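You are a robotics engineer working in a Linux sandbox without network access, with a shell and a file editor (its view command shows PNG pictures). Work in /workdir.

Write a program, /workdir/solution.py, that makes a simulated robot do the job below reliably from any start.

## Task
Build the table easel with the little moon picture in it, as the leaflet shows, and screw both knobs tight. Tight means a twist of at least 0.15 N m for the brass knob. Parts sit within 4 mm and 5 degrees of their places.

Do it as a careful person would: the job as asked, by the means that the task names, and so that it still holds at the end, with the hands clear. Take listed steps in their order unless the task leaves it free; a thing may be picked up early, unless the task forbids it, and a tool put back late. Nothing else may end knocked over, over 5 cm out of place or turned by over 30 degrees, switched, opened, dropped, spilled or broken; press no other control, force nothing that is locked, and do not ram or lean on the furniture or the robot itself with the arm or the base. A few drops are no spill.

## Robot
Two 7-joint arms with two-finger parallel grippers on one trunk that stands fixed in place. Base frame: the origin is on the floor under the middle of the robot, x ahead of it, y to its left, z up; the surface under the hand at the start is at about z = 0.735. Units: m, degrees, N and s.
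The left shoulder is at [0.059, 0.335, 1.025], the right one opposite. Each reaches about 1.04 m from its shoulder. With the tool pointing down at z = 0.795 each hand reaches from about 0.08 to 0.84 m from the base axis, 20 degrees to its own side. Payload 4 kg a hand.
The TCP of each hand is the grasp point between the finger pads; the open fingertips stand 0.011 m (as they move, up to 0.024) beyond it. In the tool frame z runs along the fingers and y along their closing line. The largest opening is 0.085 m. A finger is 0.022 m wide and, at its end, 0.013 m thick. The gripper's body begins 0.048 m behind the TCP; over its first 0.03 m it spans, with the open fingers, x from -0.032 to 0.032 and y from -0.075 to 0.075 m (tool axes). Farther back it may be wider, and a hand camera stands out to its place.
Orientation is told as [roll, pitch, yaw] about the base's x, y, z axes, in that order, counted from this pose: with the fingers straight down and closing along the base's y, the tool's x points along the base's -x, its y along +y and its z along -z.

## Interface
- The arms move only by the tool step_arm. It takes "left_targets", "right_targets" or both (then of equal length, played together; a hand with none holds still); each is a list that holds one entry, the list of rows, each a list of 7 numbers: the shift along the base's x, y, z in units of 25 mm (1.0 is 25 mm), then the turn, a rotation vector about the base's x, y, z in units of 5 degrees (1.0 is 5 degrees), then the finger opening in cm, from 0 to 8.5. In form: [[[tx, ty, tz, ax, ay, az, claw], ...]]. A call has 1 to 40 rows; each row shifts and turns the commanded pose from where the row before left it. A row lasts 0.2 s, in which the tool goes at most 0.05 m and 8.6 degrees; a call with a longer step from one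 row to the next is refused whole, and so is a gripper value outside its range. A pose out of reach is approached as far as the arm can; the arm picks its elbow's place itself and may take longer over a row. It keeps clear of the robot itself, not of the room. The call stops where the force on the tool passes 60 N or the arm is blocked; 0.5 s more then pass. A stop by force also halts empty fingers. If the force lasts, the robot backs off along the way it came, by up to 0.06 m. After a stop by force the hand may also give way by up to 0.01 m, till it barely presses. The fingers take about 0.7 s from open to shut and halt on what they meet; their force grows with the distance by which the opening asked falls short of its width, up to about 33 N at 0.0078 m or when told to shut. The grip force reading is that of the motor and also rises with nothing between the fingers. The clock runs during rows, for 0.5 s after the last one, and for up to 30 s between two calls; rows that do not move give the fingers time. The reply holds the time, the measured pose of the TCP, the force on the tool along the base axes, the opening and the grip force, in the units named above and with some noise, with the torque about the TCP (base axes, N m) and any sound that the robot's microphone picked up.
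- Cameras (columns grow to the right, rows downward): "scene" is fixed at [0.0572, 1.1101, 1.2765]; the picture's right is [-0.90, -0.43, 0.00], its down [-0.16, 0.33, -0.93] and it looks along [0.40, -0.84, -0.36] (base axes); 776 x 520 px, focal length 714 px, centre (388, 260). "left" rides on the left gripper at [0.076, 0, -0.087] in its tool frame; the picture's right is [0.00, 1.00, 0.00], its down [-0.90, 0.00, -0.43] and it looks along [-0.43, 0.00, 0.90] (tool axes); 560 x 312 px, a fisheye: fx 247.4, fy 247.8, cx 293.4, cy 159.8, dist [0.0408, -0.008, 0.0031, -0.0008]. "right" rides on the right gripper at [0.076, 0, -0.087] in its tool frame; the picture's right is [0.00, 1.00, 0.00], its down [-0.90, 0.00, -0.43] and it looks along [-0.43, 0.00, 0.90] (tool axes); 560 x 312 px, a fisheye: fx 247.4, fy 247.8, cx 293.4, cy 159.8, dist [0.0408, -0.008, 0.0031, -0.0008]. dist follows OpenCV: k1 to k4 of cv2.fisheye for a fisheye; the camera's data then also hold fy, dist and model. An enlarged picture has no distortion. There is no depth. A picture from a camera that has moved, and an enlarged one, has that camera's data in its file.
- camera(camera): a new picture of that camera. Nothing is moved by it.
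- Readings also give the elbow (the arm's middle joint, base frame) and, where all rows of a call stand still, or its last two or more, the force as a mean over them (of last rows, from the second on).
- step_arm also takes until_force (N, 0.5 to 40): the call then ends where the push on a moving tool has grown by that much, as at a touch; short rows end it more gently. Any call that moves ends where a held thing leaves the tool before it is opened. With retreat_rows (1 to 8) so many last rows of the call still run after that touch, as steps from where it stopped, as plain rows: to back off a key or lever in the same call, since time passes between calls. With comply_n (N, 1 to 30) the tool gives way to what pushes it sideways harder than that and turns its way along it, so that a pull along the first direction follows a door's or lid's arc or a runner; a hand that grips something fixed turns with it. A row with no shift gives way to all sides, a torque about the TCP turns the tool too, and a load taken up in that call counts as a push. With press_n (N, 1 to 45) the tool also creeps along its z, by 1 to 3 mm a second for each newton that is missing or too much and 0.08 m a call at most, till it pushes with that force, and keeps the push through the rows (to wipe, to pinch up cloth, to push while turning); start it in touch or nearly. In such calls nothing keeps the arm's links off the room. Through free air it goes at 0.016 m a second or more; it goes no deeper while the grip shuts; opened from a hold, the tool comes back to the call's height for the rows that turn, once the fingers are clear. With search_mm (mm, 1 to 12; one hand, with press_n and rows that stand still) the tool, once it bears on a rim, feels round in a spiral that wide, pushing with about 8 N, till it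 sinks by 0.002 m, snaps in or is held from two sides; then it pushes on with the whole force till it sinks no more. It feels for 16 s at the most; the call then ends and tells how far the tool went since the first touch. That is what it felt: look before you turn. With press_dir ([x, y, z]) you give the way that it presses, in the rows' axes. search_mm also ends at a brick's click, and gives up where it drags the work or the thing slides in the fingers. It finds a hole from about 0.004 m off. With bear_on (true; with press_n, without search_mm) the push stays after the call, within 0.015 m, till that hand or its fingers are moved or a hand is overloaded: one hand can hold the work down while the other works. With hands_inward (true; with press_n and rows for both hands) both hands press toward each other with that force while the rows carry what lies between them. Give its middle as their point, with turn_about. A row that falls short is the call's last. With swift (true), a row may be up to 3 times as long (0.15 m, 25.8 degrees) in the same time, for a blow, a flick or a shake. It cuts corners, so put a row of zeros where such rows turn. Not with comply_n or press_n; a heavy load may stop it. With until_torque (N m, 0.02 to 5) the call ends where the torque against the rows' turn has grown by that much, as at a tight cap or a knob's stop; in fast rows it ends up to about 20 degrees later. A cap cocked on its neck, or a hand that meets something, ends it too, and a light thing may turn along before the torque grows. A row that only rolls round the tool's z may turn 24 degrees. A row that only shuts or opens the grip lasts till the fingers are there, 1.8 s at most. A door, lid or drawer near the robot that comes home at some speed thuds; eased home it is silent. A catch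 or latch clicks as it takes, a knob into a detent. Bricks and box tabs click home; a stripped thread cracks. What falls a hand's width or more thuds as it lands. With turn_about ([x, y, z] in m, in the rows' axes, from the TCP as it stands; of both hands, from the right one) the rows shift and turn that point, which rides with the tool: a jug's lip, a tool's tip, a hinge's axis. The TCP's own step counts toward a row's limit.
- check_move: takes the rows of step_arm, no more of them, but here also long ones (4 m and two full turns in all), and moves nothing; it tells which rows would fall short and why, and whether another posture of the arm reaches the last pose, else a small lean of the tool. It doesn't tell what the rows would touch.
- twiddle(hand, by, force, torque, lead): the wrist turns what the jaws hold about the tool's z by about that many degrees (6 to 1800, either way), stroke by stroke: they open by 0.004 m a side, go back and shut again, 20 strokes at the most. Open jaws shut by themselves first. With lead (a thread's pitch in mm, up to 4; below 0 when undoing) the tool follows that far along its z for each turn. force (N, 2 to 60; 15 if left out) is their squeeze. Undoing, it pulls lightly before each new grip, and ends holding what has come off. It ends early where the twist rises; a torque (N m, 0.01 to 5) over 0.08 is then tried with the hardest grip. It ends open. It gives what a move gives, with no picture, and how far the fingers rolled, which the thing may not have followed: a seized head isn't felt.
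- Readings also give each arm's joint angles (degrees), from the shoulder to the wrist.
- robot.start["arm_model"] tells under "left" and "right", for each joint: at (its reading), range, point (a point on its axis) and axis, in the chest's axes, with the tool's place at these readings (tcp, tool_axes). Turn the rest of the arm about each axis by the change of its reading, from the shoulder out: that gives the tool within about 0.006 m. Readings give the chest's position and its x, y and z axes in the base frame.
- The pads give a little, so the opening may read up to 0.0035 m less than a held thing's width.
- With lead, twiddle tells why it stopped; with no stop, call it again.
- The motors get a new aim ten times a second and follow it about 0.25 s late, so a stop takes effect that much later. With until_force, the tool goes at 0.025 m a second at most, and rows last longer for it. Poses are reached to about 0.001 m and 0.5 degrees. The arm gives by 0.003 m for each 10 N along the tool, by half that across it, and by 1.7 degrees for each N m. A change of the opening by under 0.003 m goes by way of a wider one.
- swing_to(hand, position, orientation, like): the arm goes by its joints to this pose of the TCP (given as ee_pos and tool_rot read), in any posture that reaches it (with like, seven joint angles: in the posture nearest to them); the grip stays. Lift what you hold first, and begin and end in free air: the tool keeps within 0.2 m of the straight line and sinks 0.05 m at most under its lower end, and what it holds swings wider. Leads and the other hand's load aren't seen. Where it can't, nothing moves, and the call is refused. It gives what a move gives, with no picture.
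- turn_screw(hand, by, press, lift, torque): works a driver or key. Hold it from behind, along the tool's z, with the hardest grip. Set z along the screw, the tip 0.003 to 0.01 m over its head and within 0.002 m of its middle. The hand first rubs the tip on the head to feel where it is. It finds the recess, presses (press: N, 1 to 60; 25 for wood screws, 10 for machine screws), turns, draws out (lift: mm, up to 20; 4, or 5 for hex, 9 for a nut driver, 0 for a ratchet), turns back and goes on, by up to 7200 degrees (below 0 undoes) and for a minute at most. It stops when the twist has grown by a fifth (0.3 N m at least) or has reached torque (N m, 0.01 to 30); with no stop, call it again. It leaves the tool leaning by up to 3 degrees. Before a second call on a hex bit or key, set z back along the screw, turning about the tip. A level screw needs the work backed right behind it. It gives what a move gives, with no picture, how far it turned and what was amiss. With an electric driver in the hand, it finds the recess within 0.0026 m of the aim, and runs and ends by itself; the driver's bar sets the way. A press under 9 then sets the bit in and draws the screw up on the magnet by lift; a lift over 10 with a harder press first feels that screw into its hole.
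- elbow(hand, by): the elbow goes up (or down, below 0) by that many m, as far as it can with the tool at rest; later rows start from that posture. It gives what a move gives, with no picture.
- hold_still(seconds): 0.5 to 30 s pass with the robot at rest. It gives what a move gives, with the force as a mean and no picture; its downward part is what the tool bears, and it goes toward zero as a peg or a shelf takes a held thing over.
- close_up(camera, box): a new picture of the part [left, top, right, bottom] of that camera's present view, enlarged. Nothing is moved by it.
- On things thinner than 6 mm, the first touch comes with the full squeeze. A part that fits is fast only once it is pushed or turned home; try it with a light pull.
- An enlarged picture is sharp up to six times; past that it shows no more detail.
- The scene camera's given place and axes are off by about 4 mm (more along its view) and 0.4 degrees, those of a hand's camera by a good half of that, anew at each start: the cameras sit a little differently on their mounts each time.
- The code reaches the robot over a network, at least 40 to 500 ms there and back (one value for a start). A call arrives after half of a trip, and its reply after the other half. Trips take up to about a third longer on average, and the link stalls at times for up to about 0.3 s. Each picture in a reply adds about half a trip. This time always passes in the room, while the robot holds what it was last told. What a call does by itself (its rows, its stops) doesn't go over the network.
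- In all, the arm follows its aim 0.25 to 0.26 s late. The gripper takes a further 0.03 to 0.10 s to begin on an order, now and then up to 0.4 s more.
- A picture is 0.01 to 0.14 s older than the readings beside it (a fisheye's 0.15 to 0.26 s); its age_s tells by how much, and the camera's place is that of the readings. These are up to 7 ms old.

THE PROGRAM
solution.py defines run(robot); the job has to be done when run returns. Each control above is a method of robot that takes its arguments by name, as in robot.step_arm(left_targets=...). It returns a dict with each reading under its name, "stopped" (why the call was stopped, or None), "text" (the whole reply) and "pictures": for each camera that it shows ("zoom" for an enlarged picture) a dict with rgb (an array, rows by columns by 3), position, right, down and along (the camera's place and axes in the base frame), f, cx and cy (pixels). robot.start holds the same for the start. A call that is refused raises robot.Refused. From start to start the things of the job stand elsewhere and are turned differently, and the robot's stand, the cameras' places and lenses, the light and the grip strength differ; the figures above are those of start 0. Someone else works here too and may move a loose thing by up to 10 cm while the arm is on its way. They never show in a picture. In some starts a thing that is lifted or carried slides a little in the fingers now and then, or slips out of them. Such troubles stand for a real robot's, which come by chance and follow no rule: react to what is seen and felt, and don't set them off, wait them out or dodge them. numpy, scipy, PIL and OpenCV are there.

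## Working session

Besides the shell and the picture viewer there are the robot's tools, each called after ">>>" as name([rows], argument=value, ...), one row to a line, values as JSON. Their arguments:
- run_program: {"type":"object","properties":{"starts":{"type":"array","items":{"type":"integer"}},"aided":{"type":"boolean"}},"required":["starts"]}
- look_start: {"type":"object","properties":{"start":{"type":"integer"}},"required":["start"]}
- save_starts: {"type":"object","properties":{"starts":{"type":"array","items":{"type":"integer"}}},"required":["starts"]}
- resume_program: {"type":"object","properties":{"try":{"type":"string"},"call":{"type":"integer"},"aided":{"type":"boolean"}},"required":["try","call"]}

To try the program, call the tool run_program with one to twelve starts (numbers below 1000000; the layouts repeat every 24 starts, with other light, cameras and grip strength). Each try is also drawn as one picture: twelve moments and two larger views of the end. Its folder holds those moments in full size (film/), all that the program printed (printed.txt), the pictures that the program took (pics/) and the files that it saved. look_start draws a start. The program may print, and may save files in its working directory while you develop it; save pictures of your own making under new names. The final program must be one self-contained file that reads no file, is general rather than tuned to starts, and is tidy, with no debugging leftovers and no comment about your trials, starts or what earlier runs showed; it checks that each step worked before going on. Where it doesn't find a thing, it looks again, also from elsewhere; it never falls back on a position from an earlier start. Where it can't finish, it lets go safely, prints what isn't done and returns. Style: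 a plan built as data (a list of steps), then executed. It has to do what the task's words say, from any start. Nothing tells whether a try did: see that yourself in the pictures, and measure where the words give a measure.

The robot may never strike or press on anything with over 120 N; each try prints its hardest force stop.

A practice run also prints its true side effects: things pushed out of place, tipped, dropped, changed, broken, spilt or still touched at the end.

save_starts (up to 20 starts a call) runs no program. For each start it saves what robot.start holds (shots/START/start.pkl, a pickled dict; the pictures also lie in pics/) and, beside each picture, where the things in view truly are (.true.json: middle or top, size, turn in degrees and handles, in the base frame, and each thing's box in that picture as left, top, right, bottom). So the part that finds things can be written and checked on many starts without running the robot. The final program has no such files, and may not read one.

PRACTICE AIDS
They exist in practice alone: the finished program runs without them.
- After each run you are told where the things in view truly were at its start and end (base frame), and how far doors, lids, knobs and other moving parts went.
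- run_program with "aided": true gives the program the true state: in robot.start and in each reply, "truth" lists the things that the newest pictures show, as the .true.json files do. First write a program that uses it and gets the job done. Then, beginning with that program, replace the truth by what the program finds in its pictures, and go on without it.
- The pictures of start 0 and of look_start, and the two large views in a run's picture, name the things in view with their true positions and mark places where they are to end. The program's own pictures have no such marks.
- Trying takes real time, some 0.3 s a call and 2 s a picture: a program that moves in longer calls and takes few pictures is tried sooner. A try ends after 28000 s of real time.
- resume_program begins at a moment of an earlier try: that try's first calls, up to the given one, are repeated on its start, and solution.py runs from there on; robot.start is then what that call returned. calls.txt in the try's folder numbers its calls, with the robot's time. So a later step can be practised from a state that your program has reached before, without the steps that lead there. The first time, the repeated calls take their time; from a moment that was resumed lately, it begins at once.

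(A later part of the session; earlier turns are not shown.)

>>> run_program(starts=[156,157,158,159,160,161,162,163,164,165,166,167])

```text
start 156: the program ran to its end; ended at 1164 s after 637 calls; force stops 0; side effects: none; picture: runs/046_start156/film.png
truly, at the start (base frame, m): easel base middle [0.582, 0.013, 0.761], turned -87.0 degrees; easel mast middle [0.567, 0.131, 0.742], turned -83.0 degrees; easel mast middle [0.624, 0.177, 0.742], turned -91.0 degrees; easel ledge middle [0.569, -0.151, 0.744], turned 0.0 degrees; easel top bar middle [0.576, -0.263, 0.744], turned -172.0 degrees; little moon picture middle [0.726, 0.301, 0.798], turned -72.0 degrees; brass knob middle [0.474, -0.009, 0.744], turned -117.0 degrees; brass knob middle [0.736, 0.101, 0.744], turned -21.0 degrees; leaflet middle [0.777, -0.15, 0.868], turned -90.0 degrees; sealed gold glitter bottle middle [0.53, 0.46, 0.793], turned -90.0 degrees; picture holder middle [0.726, 0.301, 0.75], turned -72.0 degrees; sealed silver metallic bottle middle [0.62, 0.47, 0.786], turned -90.0 degrees; caddy handle middle [0.62, 0.54, 0.791], turned 90.0 degrees; sealed base coat jar middle [0.54, 0.54, 0.772], turned -90.0 degrees; wide chip brush middle [0.697, 0.501, 0.751], turned 0.0 degrees
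truly, at the end (base frame, m): easel base middle [0.548, -0.002, 0.761], turned 89.0 degrees; easel mast middle [0.553, -0.051, 0.839], turned -92.0 degrees; easel mast middle [0.555, 0.048, 0.839], turned -92.0 degrees; easel ledge middle [0.57, -0.002, 0.795], turned 89.0 degrees; easel top bar middle [0.548, -0.002, 0.909], turned 90.0 degrees; little moon picture middle [0.566, -0.001, 0.853], turned 89.0 degrees; brass knob middle [0.539, 0.048, 0.926], turned 138.0 degrees; brass knob middle [0.537, -0.051, 0.926], turned 22.0 degrees; sealed gold glitter bottle middle [0.53, 0.46, 0.793], turned -90.0 degrees; sealed silver metallic bottle middle [0.62, 0.47, 0.786], turned -90.0 degrees; caddy handle middle [0.62, 0.54, 0.791], turned 90.0 degrees; sealed base coat jar middle [0.54, 0.54, 0.772], turned -90.0 degrees; picture holder middle [0.726, 0.301, 0.75], turned -72.0 degrees; wide chip brush middle [0.697, 0.501, 0.751], turned 0.0 degrees; leaflet middle [0.777, -0.15, 0.868], turned -90.0 degrees; round mirror bezel middle [0.37, -0.585, 0.742], turned 90.0 degrees
truly, parts that move: left window handle turns from 0 (shut) to 90 (open) degrees: 0 at the start, 0 to 0 on the way, 0 at the end
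find the table
find the parts
set the base within reach
put in the first mast
put in the second mast
put in the second mast
slide the ledge down the masts
slide the ledge down the masts
stand the picture on the ledge
put the top bar on the studs
put the first knob on its stud
put the first knob on its stud
screw the first knob tight
  the knob is tight at 0.27 N m
put the second knob on its stud
put the second knob on its stud
screw the second knob tight
  the knob is tight at 0.27 N m
see that the picture stands in the middle
see that the picture stands in the middle

start 157: the program ran to its end; ended at 1343 s after 644 calls; force stops 0; side effects: none; picture: runs/046_start157/film.png
truly, at the start (base frame, m): easel base middle [0.565, -0.099, 0.761], turned -93.0 degrees; easel mast middle [0.58, 0.056, 0.742], turned -91.0 degrees; easel mast middle [0.59, 0.095, 0.742], turned -90.0 degrees; easel ledge middle [0.508, -0.295, 0.744], turned -98.0 degrees; easel top bar middle [0.609, -0.374, 0.744], turned -79.0 degrees; little moon picture middle [0.758, 0.172, 0.798], turned -101.0 degrees; brass knob middle [0.611, 0.134, 0.744], turned -8.0 degrees; brass knob middle [0.642, 0.188, 0.744], turned 150.0 degrees; sealed gold glitter bottle middle [0.53, 0.36, 0.793], turned -90.0 degrees; sealed silver metallic bottle middle [0.62, 0.37, 0.786], turned -90.0 degrees; leaflet middle [0.769, -0.193, 0.868], turned -90.0 degrees; caddy handle middle [0.62, 0.44, 0.791], turned 90.0 degrees; sealed base coat jar middle [0.54, 0.44, 0.772], turned -90.0 degrees; picture holder middle [0.758, 0.172, 0.75], turned -101.0 degrees; wide chip brush middle [0.697, 0.401, 0.751], turned 0.0 degrees; narrow chip brush middle [0.765, 0.401, 0.751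], turned 0.0 degrees
truly, at the end (base frame, m): easel base middle [0.549, -0.098, 0.761], turned 86.0 degrees; easel mast middle [0.552, -0.148, 0.839], turned -96.0 degrees; easel mast middle [0.558, -0.048, 0.839], turned -95.0 degrees; easel ledge middle [0.571, -0.099, 0.795], turned 86.0 degrees; easel top bar middle [0.55, -0.098, 0.909], turned 86.0 degrees; little moon picture middle [0.568, -0.098, 0.853], turned 86.0 degrees; brass knob middle [0.537, -0.146, 0.926], turned -1.0 degrees; brass knob middle [0.543, -0.048, 0.926], turned -127.0 degrees; sealed gold glitter bottle middle [0.53, 0.36, 0.793], turned -90.0 degrees; caddy handle middle [0.62, 0.44, 0.791], turned 90.0 degrees; sealed silver metallic bottle middle [0.62, 0.37, 0.786], turned -90.0 degrees; sealed base coat jar middle [0.54, 0.44, 0.772], turned -90.0 degrees; wide chip brush middle [0.697, 0.401, 0.751], turned 0.0 degrees; leaflet middle [0.769, -0.193, 0.868], turned -90.0 degrees; brush rest middle [0.745, 0.412, 0.743], turned -90.0 degrees; narrow chip brush middle [0.765, 0.401, 0.751], turned 0.0 degrees
find the table
find the parts
set the base within reach
put in the first mast
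put in the second mast
slide the ledge down the masts
stand the picture on the ledge
stand the picture on the ledge
put the top bar on the studs
put the first knob on its stud
  the knob slipped out of the fingers
put the first knob on its stud
  the fingers did not close on the knob as they should
put the first knob on its stud
screw the first knob tight
  the knob is tight at 0.24 N m
put the second knob on its stud
screw the second knob tight
  the knob is tight at 0.26 N m
put the picture holder back
see that the picture stands in the middle

start 158: the program ran to its end; ended at 1069 s after 576 calls; force stops 0; side effects: none; picture: runs/046_start158/film.png
truly, at the start (base frame, m): easel base middle [0.618, 0.087, 0.761], turned 89.0 degrees; easel mast middle [0.688, 0.213, 0.742], turned -89.0 degrees; easel mast middle [0.619, 0.253, 0.742], turned -93.0 degrees; easel ledge middle [0.619, -0.053, 0.744], turned 3.0 degrees; easel top bar middle [0.617, -0.242, 0.744], turned 170.0 degrees; little moon picture middle [0.763, 0.324, 0.798], turned -96.0 degrees; brass knob middle [0.753, 0.144, 0.744], turned 178.0 degrees; brass knob middle [0.685, 0.356, 0.744], turned 179.0 degrees; sealed gold glitter bottle middle [0.58, 0.51, 0.793], turned -90.0 degrees; leaflet middle [0.827, -0.1, 0.868], turned -90.0 degrees; sealed silver metallic bottle middle [0.67, 0.52, 0.786], turned -90.0 degrees; round mirror bezel middle [0.42, -0.535, 0.742], turned 90.0 degrees; sealed base coat jar middle [0.59, 0.59, 0.772], turned -90.0 degrees; picture holder middle [0.763, 0.324, 0.75], turned -96.0 degrees
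truly, at the end (base frame, m): easel base middle [0.616, 0.087, 0.761], turned 87.0 degrees; easel mast middle [0.625, 0.136, 0.839], turned 176.0 degrees; easel mast middle [0.62, 0.037, 0.839], turned 175.0 degrees; easel ledge middle [0.638, 0.086, 0.795], turned 87.0 degrees; easel top bar middle [0.617, 0.087, 0.909], turned 87.0 degrees; little moon picture middle [0.635, 0.086, 0.853], turned 87.0 degrees; brass knob middle [0.609, 0.137, 0.926], turned -37.0 degrees; brass knob middle [0.605, 0.038, 0.926], turned -84.0 degrees; sealed gold glitter bottle middle [0.58, 0.51, 0.793], turned -90.0 degrees; sealed silver metallic bottle middle [0.67, 0.52, 0.786], turned -90.0 degrees; picture holder middle [0.762, 0.324, 0.75], turned -96.0 degrees; caddy handle middle [0.67, 0.59, 0.791], turned 90.0 degrees; sealed base coat jar middle [0.59, 0.59, 0.772], turned -90.0 degrees; round mirror bezel middle [0.42, -0.535, 0.742], turned 90.0 degrees; wide chip brush middle [0.747, 0.551, 0.751], turned 0.0 degrees; leaflet middle [0.827, -0.1, 0.868], turned -90.0 degrees
find the table
find the parts
put in the first mast
put in the second mast
  the fingers did not close on the mast as they should
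put in the second mast
put in the second mast
slide the ledge down the masts
stand the picture on the ledge
put the top bar on the studs
  the top bar slipped out of the fingers
put the top bar on the studs
put the first knob on its stud
screw the first knob tight
  the knob is tight at 0.23 N m
put the second knob on its stud
put the second knob on its stud
screw the second knob tight
  the knob is tight at 0.24 N m
see that the picture stands in the middle

start 159: the program ran to its end; ended at 1079 s after 510 calls; force stops 0; side effects: none; picture: runs/046_start159/film.png
truly, at the start (base frame, m): easel base middle [0.579, 0.029, 0.761], turned -90.0 degrees; easel mast middle [0.59, 0.146, 0.742], turned -92.0 degrees; easel mast middle [0.561, 0.193, 0.742], turned -92.0 degrees; easel ledge middle [0.558, -0.133, 0.744], turned 173.0 degrees; easel top bar middle [0.571, -0.327, 0.744], turned -110.0 degrees; little moon picture middle [0.739, 0.195, 0.798], turned -89.0 degrees; brass knob middle [0.576, 0.24, 0.744], turned 104.0 degrees; sealed gold glitter bottle middle [0.53, 0.46, 0.793], turned -90.0 degrees; leaflet middle [0.772, -0.163, 0.868], turned -88.0 degrees
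truly, at the end (base frame, m): easel base middle [0.539, 0.019, 0.761], turned 90.0 degrees; easel mast middle [0.545, 0.068, 0.839], turned -92.0 degrees; easel mast middle [0.545, -0.031, 0.839], turned 178.0 degrees; easel ledge middle [0.56, 0.019, 0.794], turned 90.0 degrees; easel top bar middle [0.539, 0.019, 0.909], turned 90.0 degrees; little moon picture middle [0.558, 0.018, 0.853], turned 90.0 degrees; brass knob middle [0.53, 0.068, 0.926], turned -17.0 degrees; brass knob middle [0.529, -0.031, 0.926], turned -174.0 degrees; sealed gold glitter bottle middle [0.53, 0.46, 0.793], turned -90.0 degrees; sealed silver metallic bottle middle [0.62, 0.47, 0.786], turned -90.0 degrees; caddy handle middle [0.62, 0.54, 0.791], turned 90.0 degrees; sealed base coat jar middle [0.54, 0.54, 0.772], turned -90.0 degrees; leaflet middle [0.772, -0.163, 0.868], turned -88.0 degrees; wide chip brush middle [0.697, 0.501, 0.751], turned 0.0 degrees; picture holder middle [0.739, 0.195, 0.75], turned -89.0 degrees; round mirror bezel middle [0.37, -0.585, 0.742], turned 90.0 degrees
find the table
find the parts
set the base within reach
put in the first mast
put in the second mast
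slide the ledge down the masts
stand the picture on the ledge
put the top bar on the studs
put the first knob on its stud
screw the first knob tight
  the knob is tight at 0.23 N m
put the second knob on its stud
put the second knob on its stud
screw the second knob tight
  the knob is tight at 0.24 N m
see that the picture stands in the middle

start 160: the program ran to its end; ended at 1165 s after 595 calls; force stops 0; side effects: none; picture: runs/046_start160/film.png
truly, at the start (base frame, m): easel base middle [0.556, -0.001, 0.761], turned -174.0 degrees; easel mast middle [0.577, 0.105, 0.742], turned -95.0 degrees; easel mast middle [0.561, 0.194, 0.742], turned -87.0 degrees; easel ledge middle [0.565, -0.173, 0.744], turned 1.0 degrees; easel top bar middle [0.557, -0.287, 0.744], turned 85.0 degrees; little moon picture middle [0.768, 0.163, 0.798], turned -98.0 degrees; brass knob middle [0.581, 0.241, 0.744], turned 42.0 degrees; brass knob middle [0.727, 0.366, 0.744], turned 75.0 degrees; leaflet middle [0.777, -0.15, 0.868], turned -90.0 degrees; sealed gold glitter bottle middle [0.53, 0.46, 0.793], turned -90.0 degrees
truly, at the end (base frame, m): easel base middle [0.545, -0.041, 0.761], turned 88.0 degrees; easel mast middle [0.553, 0.008, 0.839], turned 176.0 degrees; easel mast middle [0.549, -0.091, 0.839], turned 176.0 degrees; easel ledge middle [0.567, -0.042, 0.794], turned 87.0 degrees; easel top bar middle [0.546, -0.041, 0.909], turned 88.0 degrees; little moon picture middle [0.564, -0.044, 0.853], turned 87.0 degrees; brass knob middle [0.534, -0.091, 0.926], turned 120.0 degrees; brass knob middle [0.538, 0.008, 0.926], turned 149.0 degrees; sealed gold glitter bottle middle [0.53, 0.46, 0.793], turned -90.0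 degrees; sealed silver metallic bottle middle [0.62, 0.47, 0.786], turned -90.0 degrees; caddy handle middle [0.62, 0.54, 0.791], turned 90.0 degrees; sealed base coat jar middle [0.54, 0.54, 0.772], turned -90.0 degrees; wide chip brush middle [0.697, 0.501, 0.751], turned 0.0 degrees; leaflet middle [0.777, -0.15, 0.868], turned -90.0 degrees; round mirror bezel middle [0.37, -0.585, 0.742], turned 90.0 degrees; narrow chip brush middle [0.765, 0.501, 0.751], turned 0.0 degrees
find the table
find the parts
set the base within reach
  the base is no longer where it was
set the base within reach
put in the first mast
put in the second mast
slide the ledge down the masts
slide the ledge down the masts
stand the picture on the ledge
stand the picture on the ledge
put the top bar on the studs
put the first knob on its stud
screw the first knob tight
  the knob is tight at 0.26 N m
put the second knob on its stud
  the knob slipped out of the fingers
put the second knob on its stud
screw the second knob tight
  the knob is tight at 0.31 N m
put the picture holder back
see that the picture stands in the middle

start 161: the program ran to its end; ended at 1158 s after 617 calls; force stops 0; side effects: none; picture: runs/046_start161/film.png
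truly, at the start (base frame, m): easel base middle [0.458, -0.047, 0.761], turned -166.0 degrees; easel mast middle [0.489, 0.071, 0.742], turned -86.0 degrees; easel mast middle [0.538, 0.143, 0.742], turned -92.0 degrees; easel ledge middle [0.465, -0.188, 0.744], turned -3.0 degrees; easel top bar middle [0.457, -0.348, 0.744], turned 0.0 degrees; little moon picture middle [0.705, 0.119, 0.798], turned -100.0 degrees; brass knob middle [0.457, 0.217, 0.744], turned 110.0 degrees; brass knob middle [0.52, 0.241, 0.744], turned 132.0 degrees; leaflet middle [0.677, -0.2, 0.868], turned -90.0 degrees; sealed gold glitter bottle middle [0.43, 0.41, 0.793], turned -90.0 degrees; sealed silver metallic bottle middle [0.52, 0.42, 0.786], turned -90.0 degrees; picture holder middle [0.705, 0.119, 0.75], turned -100.0 degrees; caddy handle middle [0.52, 0.49, 0.791], turned 90.0 degrees; sealed base coat jar middle [0.44, 0.49, 0.772], turned -90.0 degrees; wide chip brush middle [0.597, 0.451, 0.751], turned 0.0 degrees
truly, at the end (base frame, m): easel base middle [0.461, -0.046, 0.761], turned -167.0 degrees; easel mast middle [0.508, -0.028, 0.839], turned -79.0 degrees; easel mast middle [0.411, -0.051, 0.839], turned -78.0 degrees; easel ledge middle [0.456, -0.024, 0.795], turned -167.0 degrees; easel top bar middle [0.46, -0.045, 0.909], turned -167.0 degrees; little moon picture middle [0.457, -0.027, 0.853], turned -166.0 degrees; brass knob middle [0.511, -0.043, 0.926], turned -160.0 degrees; brass knob middle [0.415, -0.066, 0.926], turned -152.0 degrees; sealed gold glitter bottle middle [0.43, 0.41, 0.793], turned -90.0 degrees; sealed silver metallic bottle middle [0.52, 0.42, 0.786], turned -90.0 degrees; caddy handle middle [0.52, 0.49, 0.791], turned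 90.0 degrees; sealed base coat jar middle [0.44, 0.49, 0.772], turned -90.0 degrees; wide chip brush middle [0.597, 0.451, 0.751], turned 0.0 degrees; leaflet middle [0.677, -0.2, 0.868], turned -90.0 degrees; narrow chip brush middle [0.665, 0.451, 0.751], turned 0.0 degrees; brush rest middle [0.645, 0.462, 0.743], turned -90.0 degrees
find the table
find the parts
put in the first mast
  there is no room to grip the mast
put in the first mast
put in the second mast
  the mast slipped out of the fingers
put in the second mast
  the fingers did not close on the mast as they should
put in the second mast
slide the ledge down the masts
stand the picture on the ledge
stand the picture on the ledge
put the top bar on the studs
put the first knob on its stud
screw the first knob tight
  the knob is tight at 0.24 N m
put the second knob on its stud
  the knob slipped out of the fingers
put the second knob on its stud
screw the second knob tight
  the knob is tight at 0.27 N m
put the picture holder back
see that the picture stands in the middle

start 162: the program ran to its end; ended at 1000 s after 490 calls; force stops 0; side effects: none; picture: runs/046_start162/film.png
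truly, at the start (base frame, m): easel base middle [0.566, 0.039, 0.761], turned 4.0 degrees; easel mast middle [0.627, 0.165, 0.742], turned -99.0 degrees; easel mast middle [0.592, 0.259, 0.742], turned -83.0 degrees; easel ledge middle [0.579, -0.099, 0.744], turned -11.0 degrees; easel top bar middle [0.585, -0.241, 0.744], turned 124.0 degrees; little moon picture middle [0.763, 0.286, 0.798], turned -108.0 degrees; brass knob middle [0.613, 0.322, 0.744], turned 29.0 degrees; brass knob middle [0.627, 0.388, 0.744], turned 154.0 degrees; sealed gold glitter bottle middle [0.53, 0.51, 0.793], turned -90.0 degrees; sealed silver metallic bottle middle [0.62, 0.52, 0.786], turned -90.0 degrees; leaflet middle [0.779, -0.119, 0.868], turned -90.0 degrees; picture holder middle [0.763, 0.286, 0.75], turned -108.0 degrees; sealed base coat jar middle [0.54, 0.59, 0.772], turned -90.0 degrees; caddy handle middle [0.62, 0.59, 0.791], turned 90.0 degrees
truly, at the end (base frame, m): easel base middle [0.572, 0.04, 0.761], turned 2.0 degrees; easel mast middle [0.523, 0.033, 0.839], turned -89.0 degrees; easel mast middle [0.622, 0.037, 0.839], turned -178.0 degrees; easel ledge middle [0.573, 0.019, 0.795], turned 2.0 degrees; easel top bar middle [0.572, 0.041, 0.909], turned 3.0 degrees; little moon picture middle [0.572, 0.022, 0.853], turned 2.0 degrees; brass knob middle [0.622, 0.053, 0.926], turned 140.0 degrees; brass knob middle [0.522, 0.049, 0.926], turned -95.0 degrees; sealed gold glitter bottle middle [0.53, 0.51, 0.793], turned -90.0 degrees; sealed silver metallic bottle middle [0.62, 0.52, 0.786], turned -90.0 degrees; caddy handle middle [0.62, 0.59, 0.791], turned 90.0 degrees; sealed base coat jar middle [0.54, 0.59, 0.772], turned -90.0 degrees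; round mirror bezel middle [0.37, -0.535, 0.742], turned 90.0 degrees; picture holder middle [0.764, 0.286, 0.75], turned -108.0 degrees; wide chip brush middle [0.697, 0.551, 0.751], turned 0.0 degrees; leaflet middle [0.779, -0.119, 0.868], turned -90.0 degrees
truly, parts that move: right window handle turns from 0 (shut) to 90 (open) degrees: 0 at the start, 0 to 0 on the way, 0 at the end
find the table
find the parts
put in the first mast
put in the second mast
slide the ledge down the masts
stand the picture on the ledge
put the top bar on the studs
put the first knob on its stud
screw the first knob tight
  the knob is tight at 0.21 N m
put the second knob on its stud
screw the second knob tight
  the knob is tight at 0.20 N m
see that the picture stands in the middle

start 163: the program ran to its end; ended at 986 s after 551 calls; force stops 0; side effects: none; picture: runs/046_start163/film.png
truly, at the start (base frame, m): easel base middle [0.612, -0.065, 0.761], turned -79.0 degrees; easel mast middle [0.627, 0.078, 0.742], turned -71.0 degrees; easel mast middle [0.614, 0.14, 0.742], turned -91.0 degrees; easel ledge middle [0.63, -0.192, 0.744], turned 0.0 degrees; easel top bar middle [0.622, -0.318, 0.744], turned -42.0 degrees; little moon picture middle [0.734, 0.268, 0.798], turned -117.0 degrees; brass knob middle [0.631, 0.248, 0.744], turned 94.0 degrees; brass knob middle [0.633, 0.192, 0.744], turned -117.0 degrees; sealed gold glitter bottle middle [0.58, 0.41, 0.793], turned -90.0 degrees; picture holder middle [0.734, 0.268, 0.75], turned -117.0 degrees; leaflet middle [0.827, -0.2, 0.868], turned -90.0 degrees; sealed silver metallic bottle middle [0.67, 0.42, 0.786], turned -90.0 degrees; sealed base coat jar middle [0.59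, 0.49, 0.772], turned -90.0 degrees; caddy handle middle [0.67, 0.49, 0.791], turned 90.0 degrees; wide chip brush middle [0.747, 0.451, 0.751], turned 0.0 degrees
truly, at the end (base frame, m): easel base middle [0.603, -0.056, 0.761], turned 80.0 degrees; easel mast middle [0.617, -0.009, 0.839], turned -101.0 degrees; easel mast middle [0.6, -0.106, 0.839], turned 168.0 degrees; easel ledge middle [0.624, -0.06, 0.794], turned 80.0 degrees; easel top bar middle [0.603, -0.056, 0.909], turned 80.0 degrees; little moon picture middle [0.621, -0.061, 0.853], turned 80.0 degrees; brass knob middle [0.584, -0.103, 0.926], turned 166.0 degrees; brass knob middle [0.602, -0.006, 0.926], turned 3.0 degrees; sealed gold glitter bottle middle [0.58, 0.41, 0.793], turned -90.0 degrees; sealed silver metallic bottle middle [0.67, 0.42, 0.786], turned -90.0 degrees; caddy handle middle [0.67, 0.49, 0.791], turned 90.0 degrees; sealed base coat jar middle [0.59, 0.49, 0.772], turned -90.0 degrees; picture holder middle [0.734, 0.268, 0.75], turned -117.0 degrees; wide chip brush middle [0.747, 0.451, 0.751], turned 0.0 degrees; leaflet middle [0.827, -0.2, 0.868], turned -90.0 degrees; narrow chip brush middle [0.815, 0.451, 0.751], turned 0.0 degrees
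truly, parts that move: left window handle turns from 0 (shut) to 90 (open) degrees: 0 at the start, 0 to 0 on the way, 0 at the end
find the table
find the parts
set the base within reach
put in the first mast
put in the second mast
slide the ledge down the masts
slide the ledge down the masts
stand the picture on the ledge
put the top bar on the studs
put the first knob on its stud
screw the first knob tight
  the knob is tight at 0.24 N m
put the second knob on its stud
  the knob slipped out of the fingers
put the second knob on its stud
screw the second knob tight
  the knob is tight at 0.24 N m
see that the picture stands in the middle

start 164: the program ran to its end; ended at 1026 s after 608 calls; force stops 0; side effects: none; picture: runs/046_start164/film.png
truly, at the start (base frame, m): easel base middle [0.554, -0.009, 0.761], turned -97.0 degrees; easel mast middle [0.642, 0.133, 0.742], turned -98.0 degrees; easel mast middle [0.617, 0.189, 0.742], turned -88.0 degrees; easel ledge middle [0.573, -0.162, 0.744], turned 9.0 degrees; easel top bar middle [0.568, -0.298, 0.744], turned -111.0 degrees; little moon picture middle [0.783, 0.231, 0.798], turned -109.0 degrees; brass knob middle [0.559, 0.272, 0.744], turned -155.0 degrees; brass knob middle [0.639, 0.312, 0.744], turned -14.0 degrees; sealed gold glitter bottle middle [0.53, 0.46, 0.793], turned -90.0 degrees; sealed silver metallic bottle middle [0.62, 0.47, 0.786], turned -90.0 degrees; sealed base coat jar middle [0.54, 0.54, 0.772], turned -90.0 degrees; caddy handle middle [0.62, 0.54, 0.791], turned 90.0 degrees; wide chip brush middle [0.697, 0.501, 0.751], turned 0.0 degrees; leaflet middle [0.777, -0.15, 0.868], turned -90.0 degrees; picture holder middle [0.783, 0.231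, 0.75], turned -109.0 degrees
truly, at the end (base frame, m): easel base middle [0.544, 0.0, 0.761], turned 89.0 degrees; easel mast middle [0.551, 0.05, 0.839], turned -92.0 degrees; easel mast middle [0.55, -0.049, 0.839], turned -93.0 degrees; easel ledge middle [0.566, 0.0, 0.795], turned 89.0 degrees; easel top bar middle [0.545, 0.0, 0.909], turned 89.0 degrees; little moon picture middle [0.564, -0.001, 0.853], turned 90.0 degrees; brass knob middle [0.535, -0.049, 0.926], turned -79.0 degrees; brass knob middle [0.536, 0.05, 0.926], turned 99.0 degrees; sealed gold glitter bottle middle [0.53, 0.46, 0.793], turned -90.0 degrees; sealed silver metallic bottle middle [0.62, 0.47, 0.786], turned -90.0 degrees; caddy handle middle [0.62, 0.54, 0.791], turned 90.0 degrees; sealed base coat jar middle [0.54, 0.54, 0.772], turned -90.0 degrees; wide chip brush middle [0.697, 0.501, 0.751], turned 0.0 degrees; leaflet middle [0.777, -0.15, 0.868], turned -90.0 degrees; round mirror bezel middle [0.37, -0.585, 0.742], turned 90.0 degrees; picture holder middle [0.783, 0.232, 0.75], turned -111.0 degrees
find the table
find the parts
set the base within reach
put in the first mast
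put in the second mast
put in the second mast
slide the ledge down the masts
stand the picture on the ledge
stand the picture on the ledge
put the top bar on the studs
put the first knob on its stud
screw the first knob tight
  the knob is tight at 0.25 N m
put the second knob on its stud
screw the second knob tight
  the knob is tight at 0.26 N m
put the picture holder back
  there is no room to grip the picture holder
put the picture holder back
see that the picture stands in the middle

start 165: the program ran to its end; ended at 1076 s after 634 calls; force stops 0; side effects: none; picture: runs/046_start165/film.png
truly, at the start (base frame, m): easel base middle [0.594, 0.09, 0.761], turned -87.0 degrees; easel mast middle [0.575, 0.2, 0.742], turned -88.0 degrees; easel mast middle [0.616, 0.253, 0.742], turned -88.0 degrees; easel ledge middle [0.564, -0.044, 0.744], turned 6.0 degrees; easel top bar middle [0.579, -0.168, 0.744], turned 9.0 degrees; little moon picture middle [0.709, 0.356, 0.798], turned -69.0 degrees; brass knob middle [0.718, 0.15, 0.744], turned -53.0 degrees; brass knob middle [0.482, 0.1, 0.744], turned 27.0 degrees; sealed gold glitter bottle middle [0.53, 0.51, 0.793], turned -90.0 degrees; sealed silver metallic bottle middle [0.62, 0.52, 0.786], turned -90.0 degrees; picture holder middle [0.709, 0.356, 0.75], turned -69.0 degrees; sealed base coat jar middle [0.54, 0.59, 0.772], turned -90.0 degrees; caddy handle middle [0.62, 0.59, 0.791], turned 90.0 degrees; leaflet middle [0.78, -0.115, 0.868], turned -90.0 degrees; wide chip brush middle [0.697, 0.551, 0.751], turned 0.0 degrees
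truly, at the end (base frame, m): easel base middle [0.553, 0.076, 0.761], turned 81.0 degrees; easel mast middle [0.55, 0.026, 0.839], turned 168.0 degrees; easel mast middle [0.567, 0.124, 0.839], turned 169.0 degrees; easel ledge middle [0.574, 0.073, 0.795], turned 81.0 degrees; easel top bar middle [0.553, 0.077, 0.909], turned 80.0 degrees; little moon picture middle [0.571, 0.073, 0.853], turned 81.0 degrees; brass knob middle [0.535, 0.029, 0.926], turned -36.0 degrees; brass knob middle [0.551, 0.127, 0.926], turned -148.0 degrees; sealed gold glitter bottle middle [0.53, 0.51, 0.793], turned -90.0 degrees; sealed silver metallic bottle middle [0.62, 0.52, 0.786], turned -90.0 degrees; picture holder middle [0.707, 0.355, 0.75], turned -69.0 degrees; caddy handle middle [0.62, 0.59, 0.791], turned 90.0 degrees; sealed base coat jar middle [0.54, 0.59, 0.772], turned -90.0 degrees; round mirror bezel middle [0.37, -0.535, 0.742], turned 90.0 degrees; wide chip brush middle [0.697, 0.551, 0.751], turned 0.0 degrees; leaflet middle [0.78, -0.115, 0.868], turned -90.0 degrees
truly, parts that move: left window handle turns from 0 (shut) to 90 (open) degrees: 0 at the start, 0 to 0 on the way, 0 at the end; right window handle turns from 0 (shut) to 90 (open) degrees: 0 at the start, 0 to 0 on the way, 0 at the end
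find the table
find the parts
set the base within reach
put in the first mast
put in the second mast
put in the second mast
slide the ledge down the masts
slide the ledge down the masts
  the fingers did not close on the ledge as they should
slide the ledge down the masts
slide the ledge down the masts
stand the picture on the ledge
put the top bar on the studs
  the top bar slipped out of the fingers
put the top bar on the studs
put the first knob on its stud
screw the first knob tight
  the knob is tight at 0.24 N m
put the second knob on its stud
put the second knob on its stud
screw the second knob tight
  the knob is tight at 0.26 N m
see that the picture stands in the middle

start 166: the program ran to its end; ended at 1388 s after 695 calls; force stops 0; side effects: none; picture: runs/046_start166/film.png
truly, at the start (base frame, m): easel base middle [0.581, 0.047, 0.761], turned -88.0 degrees; easel mast middle [0.604, 0.186, 0.742], turned -81.0 degrees; easel mast middle [0.6, 0.275, 0.742], turned -90.0 degrees; easel ledge middle [0.58, -0.092, 0.744], turned 0.0 degrees; easel top bar middle [0.568, -0.213, 0.744], turned -16.0 degrees; little moon picture middle [0.789, 0.219, 0.798], turned -101.0 degrees; brass knob middle [0.472, 0.021, 0.744], turned -18.0 degrees; brass knob middle [0.714, 0.337, 0.744], turned 80.0 degrees; leaflet middle [0.777, -0.1, 0.868], turned -90.0 degrees; sealed gold glitter bottle middle [0.53, 0.51, 0.793], turned -90.0 degrees; sealed silver metallic bottle middle [0.62, 0.52, 0.786], turned -90.0 degrees; picture holder middle [0.789, 0.219, 0.75], turned -101.0 degrees
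truly, at the end (base frame, m): easel base middle [0.541, 0.046, 0.761], turned 80.0 degrees; easel mast middle [0.555, 0.095, 0.839], turned 170.0 degrees; easel mast middle [0.537, -0.003, 0.839], turned 170.0 degrees; easel ledge middle [0.563, 0.043, 0.795], turned 80.0 degrees; easel top bar middle [0.54, 0.047, 0.909], turned 80.0 degrees; little moon picture middle [0.558, 0.041, 0.853], turned 80.0 degrees; brass knob middle [0.539, 0.097, 0.926], turned -113.0 degrees; brass knob middle [0.521, 0.0, 0.926], turned 164.0 degrees; sealed gold glitter bottle middle [0.53, 0.51, 0.793], turned -90.0 degrees; sealed silver metallic bottle middle [0.62, 0.52, 0.786], turned -90.0 degrees; caddy handle middle [0.62, 0.59, 0.791], turned 90.0 degrees; sealed base coat jar middle [0.54, 0.59, 0.772], turned -90.0 degrees; round mirror bezel middle [0.37, -0.535, 0.742], turned 90.0 degrees; wide chip brush middle [0.697, 0.551, 0.751], turned 0.0 degrees; leaflet middle [0.777, -0.1, 0.868], turned -90.0 degrees; long gold ray middle [0.455, -0.629, 0.742], turned 3.0 degrees
find the table
find the parts
set the base within reach
put in the first mast
put in the second mast
slide the ledge down the masts
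slide the ledge down the masts
  the ledge slipped out of the fingers
slide the ledge down the masts
stand the picture on the ledge
  there is no room to grip the picture holder
stand the picture on the ledge
stand the picture on the ledge
put the top bar on the studs
  the top bar is no longer where it was
put the top bar on the studs
put the first knob on its stud
  the knob slipped out of the fingers
put the first knob on its stud
screw the first knob tight
  the knob is tight at 0.24 N m
put the second knob on its stud
put the second knob on its stud
  there is no room to grip the knob
put the second knob on its stud
screw the second knob tight
  the knob is tight at 0.25 N m
put the picture holder back
see that the picture stands in the middle

start 167: the program ran to its end; ended at 1272 s after 610 calls; force stops 0; side effects: none; picture: runs/046_start167/film.png
truly, at the start (base frame, m): easel base middle [0.586, -0.059, 0.761], turned -85.0 degrees; easel mast middle [0.597, 0.064, 0.742], turned -89.0 degrees; easel mast middle [0.59, 0.118, 0.742], turned -89.0 degrees; easel ledge middle [0.553, -0.231, 0.744], turned 16.0 degrees; easel top bar middle [0.556, -0.36, 0.744], turned -167.0 degrees; little moon picture middle [0.806, 0.084, 0.798], turned -93.0 degrees; brass knob middle [0.48, -0.146, 0.744], turned -34.0 degrees; brass knob middle [0.67, 0.254, 0.744], turned 25.0 degrees; leaflet middle [0.776, -0.243, 0.868], turned -89.0 degrees; sealed gold glitter bottle middle [0.53, 0.36, 0.793], turned -90.0 degrees
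truly, at the end (base frame, m): easel base middle [0.565, -0.058, 0.761], turned 87.0 degrees; easel mast middle [0.573, -0.009, 0.839], turned -93.0 degrees; easel mast middle [0.569, -0.108, 0.839], turned -95.0 degrees; easel ledge middle [0.587, -0.059, 0.795], turned 87.0 degrees; easel top bar middle [0.565, -0.059, 0.909], turned 87.0 degrees; little moon picture middle [0.584, -0.062, 0.853], turned 87.0 degrees; brass knob middle [0.558, -0.008, 0.926], turned -129.0 degrees; brass knob middle [0.553, -0.108, 0.926], turned 76.0 degrees; sealed gold glitter bottle middle [0.53, 0.36, 0.793], turned -90.0 degrees; caddy handle middle [0.62, 0.44, 0.791], turned 90.0 degrees; sealed silver metallic bottle middle [0.62, 0.37, 0.786], turned -90.0 degrees; sealed base coat jar middle [0.54, 0.44, 0.772], turned -90.0 degrees; wide chip brush middle [0.697, 0.401, 0.751], turned 0.0 degrees; leaflet middle [0.776, -0.243, 0.868], turned -89.0 degrees; brush rest middle [0.745, 0.412, 0.743], turned -90.0 degrees; narrow chip brush middle [0.765, 0.401, 0.751], turned 0.0 degrees
truly, parts that move: left window handle turns from 0 (shut) to 90 (open) degrees: 0 at the start, 0 to 0 on the way, 0 at the end
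find the table
find the parts
set the base within reach
put in the first mast
put in the second mast
  the mast slipped out of the fingers
put in the second mast
slide the ledge down the masts
stand the picture on the ledge
stand the picture on the ledge
put the top bar on the studs
  the fingers did not close on the top bar as they should
put the top bar on the studs
put the first knob on its stud
screw the first knob tight
  the knob is tight at 0.26 N m
put the second knob on its stud
screw the second knob tight
  the knob is tight at 0.26 N m
put the picture holder back
see that the picture stands in the middle
```

```bash
cd /workdir; python3 dev/chk.py <<'E' | cut -c1-75
156;548 -2 761 89;553 -51 839;555 48 839;570 -2 795 89;548 -2 909 90;566 -1 853 89;539 48 926;537 -51 926
157;549 -98 761 86;552 -148 839;558 -48 839;571 -99 795 86;550 -98 909 86;568 -98 853 86;537 -146 926;543 -48 926
158;616 87 761 87;625 136 839;620 37 839;638 86 795 87;617 87 909 87;635 86 853 87;609 137 926;605 38 926
159;539 19 761 90;545 68 839;545 -31 839;560 19 794 90;539 19 909 90;558 18 853 90;530 68 926;529 -31 926
160;545 -41 761 88;553 8 839;549 -91 839;567 -42 794 87;546 -41 909 88;564 -44 853 87;534 -91 926;538 8 926
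161;461 -46 761 -167;508 -28 839;411 -51 839;456 -24 795 -167;460 -45 909 -167;457 -27 853 -166;511 -43 926;415 -66 926
162;572 40 761 2;523 33 839;622 37 839;573 19 795 2;572 41 909 3;572 22 853 2;622 53 926;522 49 926
163;603 -56 761 80;617 -9 839;600 -106 839;624 -60 794 80;603 -56 909 80;621 -61 853 80;584 -103 926;602 -6 926
164;544 0 761 89;551 50 839;550 -49 839;566 0 795 89;545 0 909 89;564 -1 853 90;535 -49 926;536 50 926
165;553 76 761 81;550 26 839;567 124 839;574 73 795 81;553 77 909 80;571 73 853 81;535 29 926;551 127 926
166;541 46 761 80;555 95 839;537 -3 839;563 43 795 80;540 47 909 80;558 41 853 80;539 97 926;521 0 926
167;565 -58 761 87;573 -9 839;569 -108 839;587 -59 795 87;565 -59 909 87;584 -62 853 87;558 -8 926;553 -108 926
E
python3 - <<'E'
import cv2,glob,numpy as np
ims=[]
for s in range(156,168):
    f=sorted(glob.glob(f'/workdir/runs/046_start{s}/pics/*zoom.png'))[-1]
    im=cv2.imread(f); h,w=im.shape[:2]; k=min(400/w,400/h); im=cv2.resize(im,None,fx=k,fy=k); o=np.zeros((400,400,3),np.uint8); o[:im.shape[0],:im.shape[1]]=im[:400,:400]; cv2.putText(o,str(s),(5,20),0,.7,(0,255,255),2); ims.append(o)
cv2.imwrite('/tmp/a.png',np.vstack([np.hstack(ims[i:i+4]) for i in (0,4,8)]))
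E
cat runs/04[56]_*/printed.txt | grep "^  " | grep -v "tight at" | sort | uniq -c | sort -rn; grep -l slipped runs/04[56]_*/printed.txt | wc -l; grep -l "did not close" runs/04[56]_*/printed.txt | wc -l; cat runs/04[56]_*/printed.txt | grep "tight at" | sort | uniq -c
cmp solution.py runs/046_start167/solution.py && echo same; grep -n "#" solution.py | grep -v "# ------"; grep -n "open(\|print(\|pickle\|truth" solution.py; python3 -m pyflakes solution.py 2>&1 | head
```

```text
156 m1.4 m1.1 l0.8 b0.0 p1.5 k0.2 k0.8 yaw [0, 1, 0] [-48.9  -5.9  78. ] [ 
157 m1.5 m0.7 l0.9 b1.0 p1.4 k1.9 k0.8 yaw [0, 0, 0] [-49.7  -6.5  78. ] [-
158 m1.5 m1.6 l0.7 b1.0 p0.4 k0.6 k1.7 yaw [0, 0, 0] [49.4 -6.4 78. ] [ 49.
159 m1.4 m1.0 l1.0 b0.0 p1.1 k1.4 k0.0 yaw [0, 0, 0] [49. -6. 78.] [ 49.   
160 m1.5 m0.8 l1.3 b1.0 p2.4 k0.8 k1.8 yaw [-1, 0, -1] [49.2 -6.3 78. ] [-5
161 m2.0 m1.4 l1.3 b1.4 p0.9 k1.8 k1.1 yaw [0, 0, 1] [-49.8  -7.   78. ] [-
162 m0.8 m0.3 l0.4 b1.0 p0.9 k1.3 k0.8 yaw [0, 1, 0] [-49.2  -5.3  78. ] [ 
163 m1.4 m0.8 l1.0 b0.0 p1.8 k0.7 k1.0 yaw [0, 0, 0] [48.7 -5.6 78. ] [-49.
164 m1.1 m2.2 l0.8 b1.0 p1.6 k2.0 k1.1 yaw [0, 0, 1] [50.1 -6.1 78. ] [-49.
165 m0.2 m1.4 l0.3 b1.0 p0.4 k0.9 k0.1 yaw [0, -1, 0] [-49.9  -4.9  78. ] [
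166 m0.7 m1.1 l1.2 b1.4 p2.2 k0.8 k2.1 yaw [0, 0, 0] [50.7 -5.3 78. ] [ 49.
167 m0.8 m1.6 l0.7 b1.0 p3.1 k0.6 k0.8 yaw [0, 0, 0] [49.4 -5.4 78. ] [ 49.
      8   the knob slipped out of the fingers
      4   the top bar slipped out of the fingers
      4   the fingers did not close on the mast as they should
      4   the base is no longer where it was
      2   there is no room to grip the picture holder
      2   the mast slipped out of the fingers
      2   the mast is no longer where it was
      2   the fingers did not close on the ledge as they should
      1   there is no room to grip the mast
      1   there is no room to grip the knob
      1   the top bar is no longer where it was
      1   the picture holder slipped out of the fingers
      1   the left arm has no clear way
      1   the ledge slipped out of the fingers
      1   the ledge is no longer where it was
      1   the fingers did not close on the top bar as they should
      1   the fingers did not close on the knob as they should
11
7
      2   the knob is tight at 0.20 N m
      1   the knob is tight at 0.21 N m
      6   the knob is tight at 0.23 N m
     15   the knob is tight at 0.24 N m
      7   the knob is tight at 0.25 N m
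      9   the knob is tight at 0.26 N m
      6   the knob is tight at 0.27 N m
      1   the knob is tight at 0.28 N m
      1   the knob is tight at 0.31 N m
same
954:    # What is where.
1018:    # Moving.
1127:    # Seeing.
1798:# The slopes (degrees) and heights (mm) at which a part may come to lie: anywhere, and on the easel.
1941:LAST_SLIDE = 0.045  # The hand's camera would meet the masts, so the ledge slides the last of its way by itself.
1351:def room_to_open(arm, grip, poses, obstacles):
1391:            opening = room_to_open(arm, grip, picks, obstacles)
1414:             if room_to_open(move.arm, move.grip, placing(move.target, move.grip, way), obstacles[move.arm]))
1507:                and room_to_open(arm, wanted.grip, poses, obstacles) and rehearse_move(wanted, load, obstacles))
1617:    opening = room_to_open(arm, grip, [pick], work.obstacles(arm, part))
1649:    opening = room_to_open(arm, grip, [arm.pose], work.obstacles(arm)) or min(OPEN, grip.width + 0.008)
1682:        if room_to_open(arm, grip, [hover, hover @ STAND_OFF], obstacles) and work.way(arm, hover):
1970:        return any(min(map(arm.slack, poses)) > spare and room_to_open(arm, grip, poses, standing)
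2090:            if part.shape is KNOB or not room_to_open(arm, grip, poses, work.obstacles(arm)):
2225:    opening = room_to_open(arm, hold.grip, [pinch], work.obstacles(arm, picture))
2303:        print(f'  {trouble}')
2391:    print(f'  the knob is tight at {twist:.2f} N m')
2478:        print(step.words)
2483:        print('not done:', '; '.join(later.words for later in PLAN[PLAN.index(step):]
python3.13: No module named pyflakes
```

View /tmp/a.png

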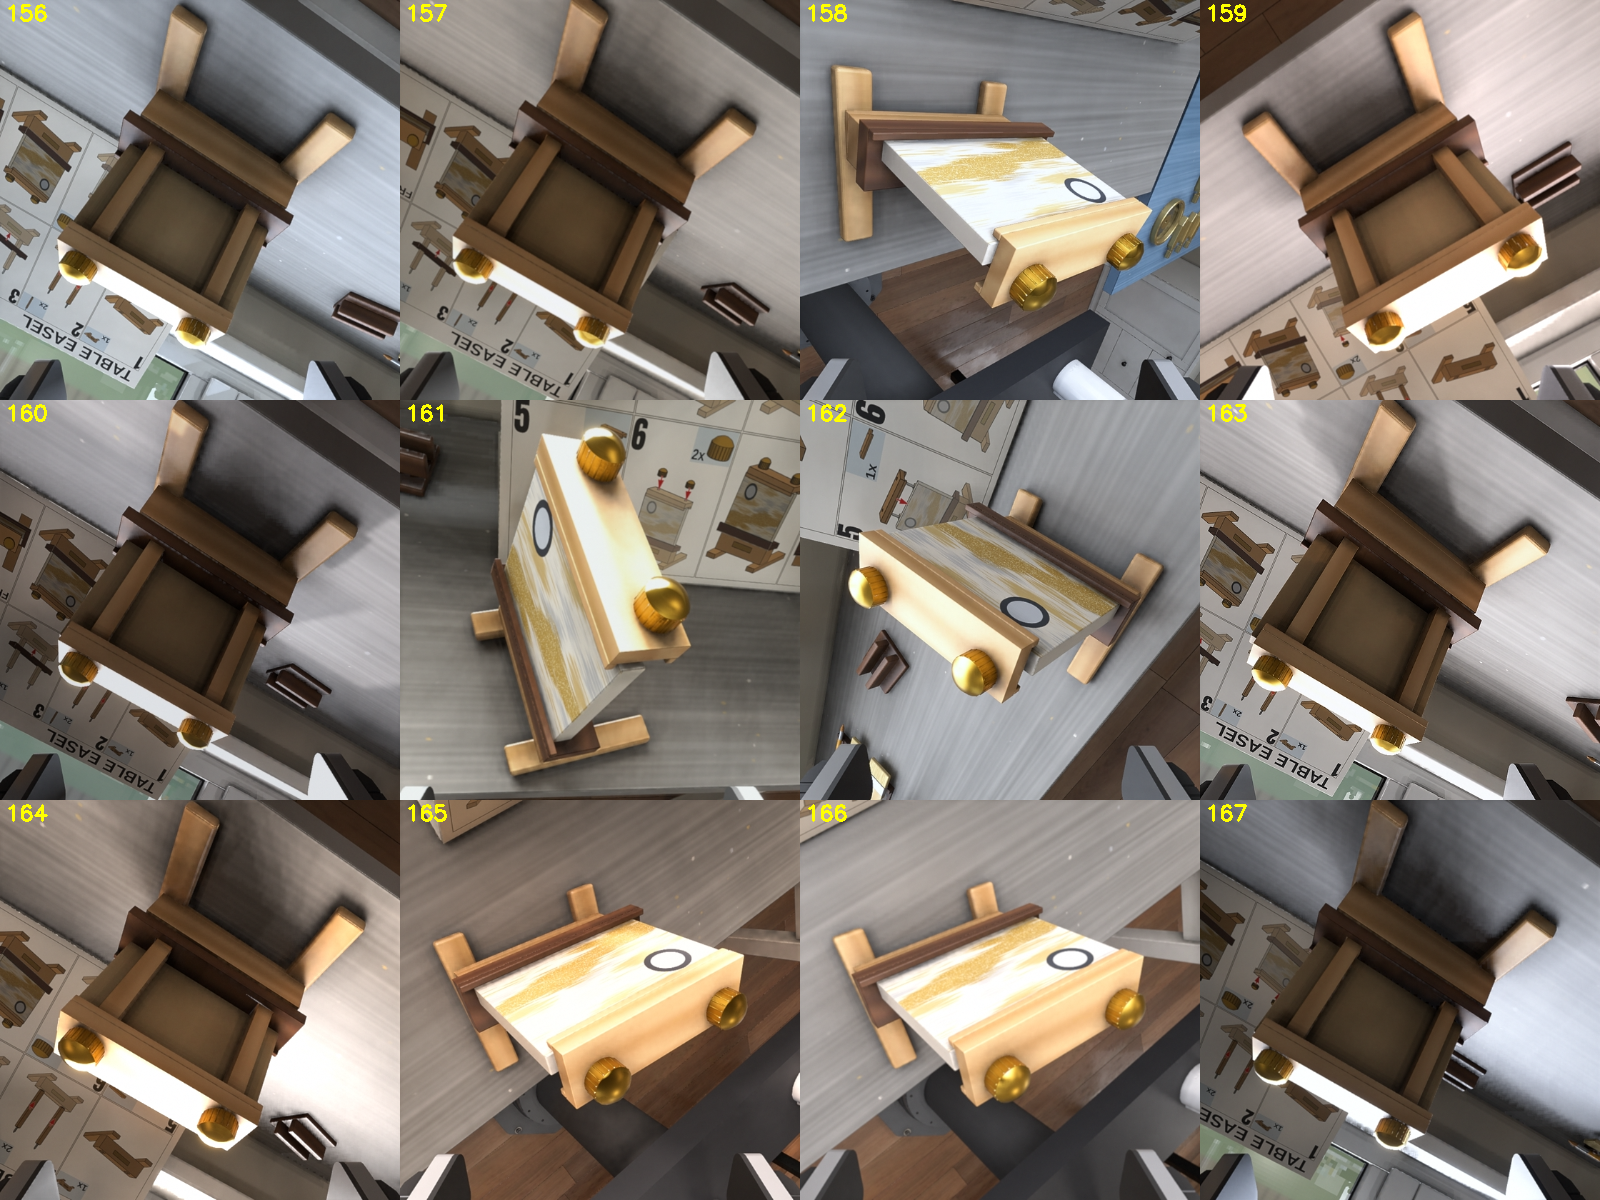

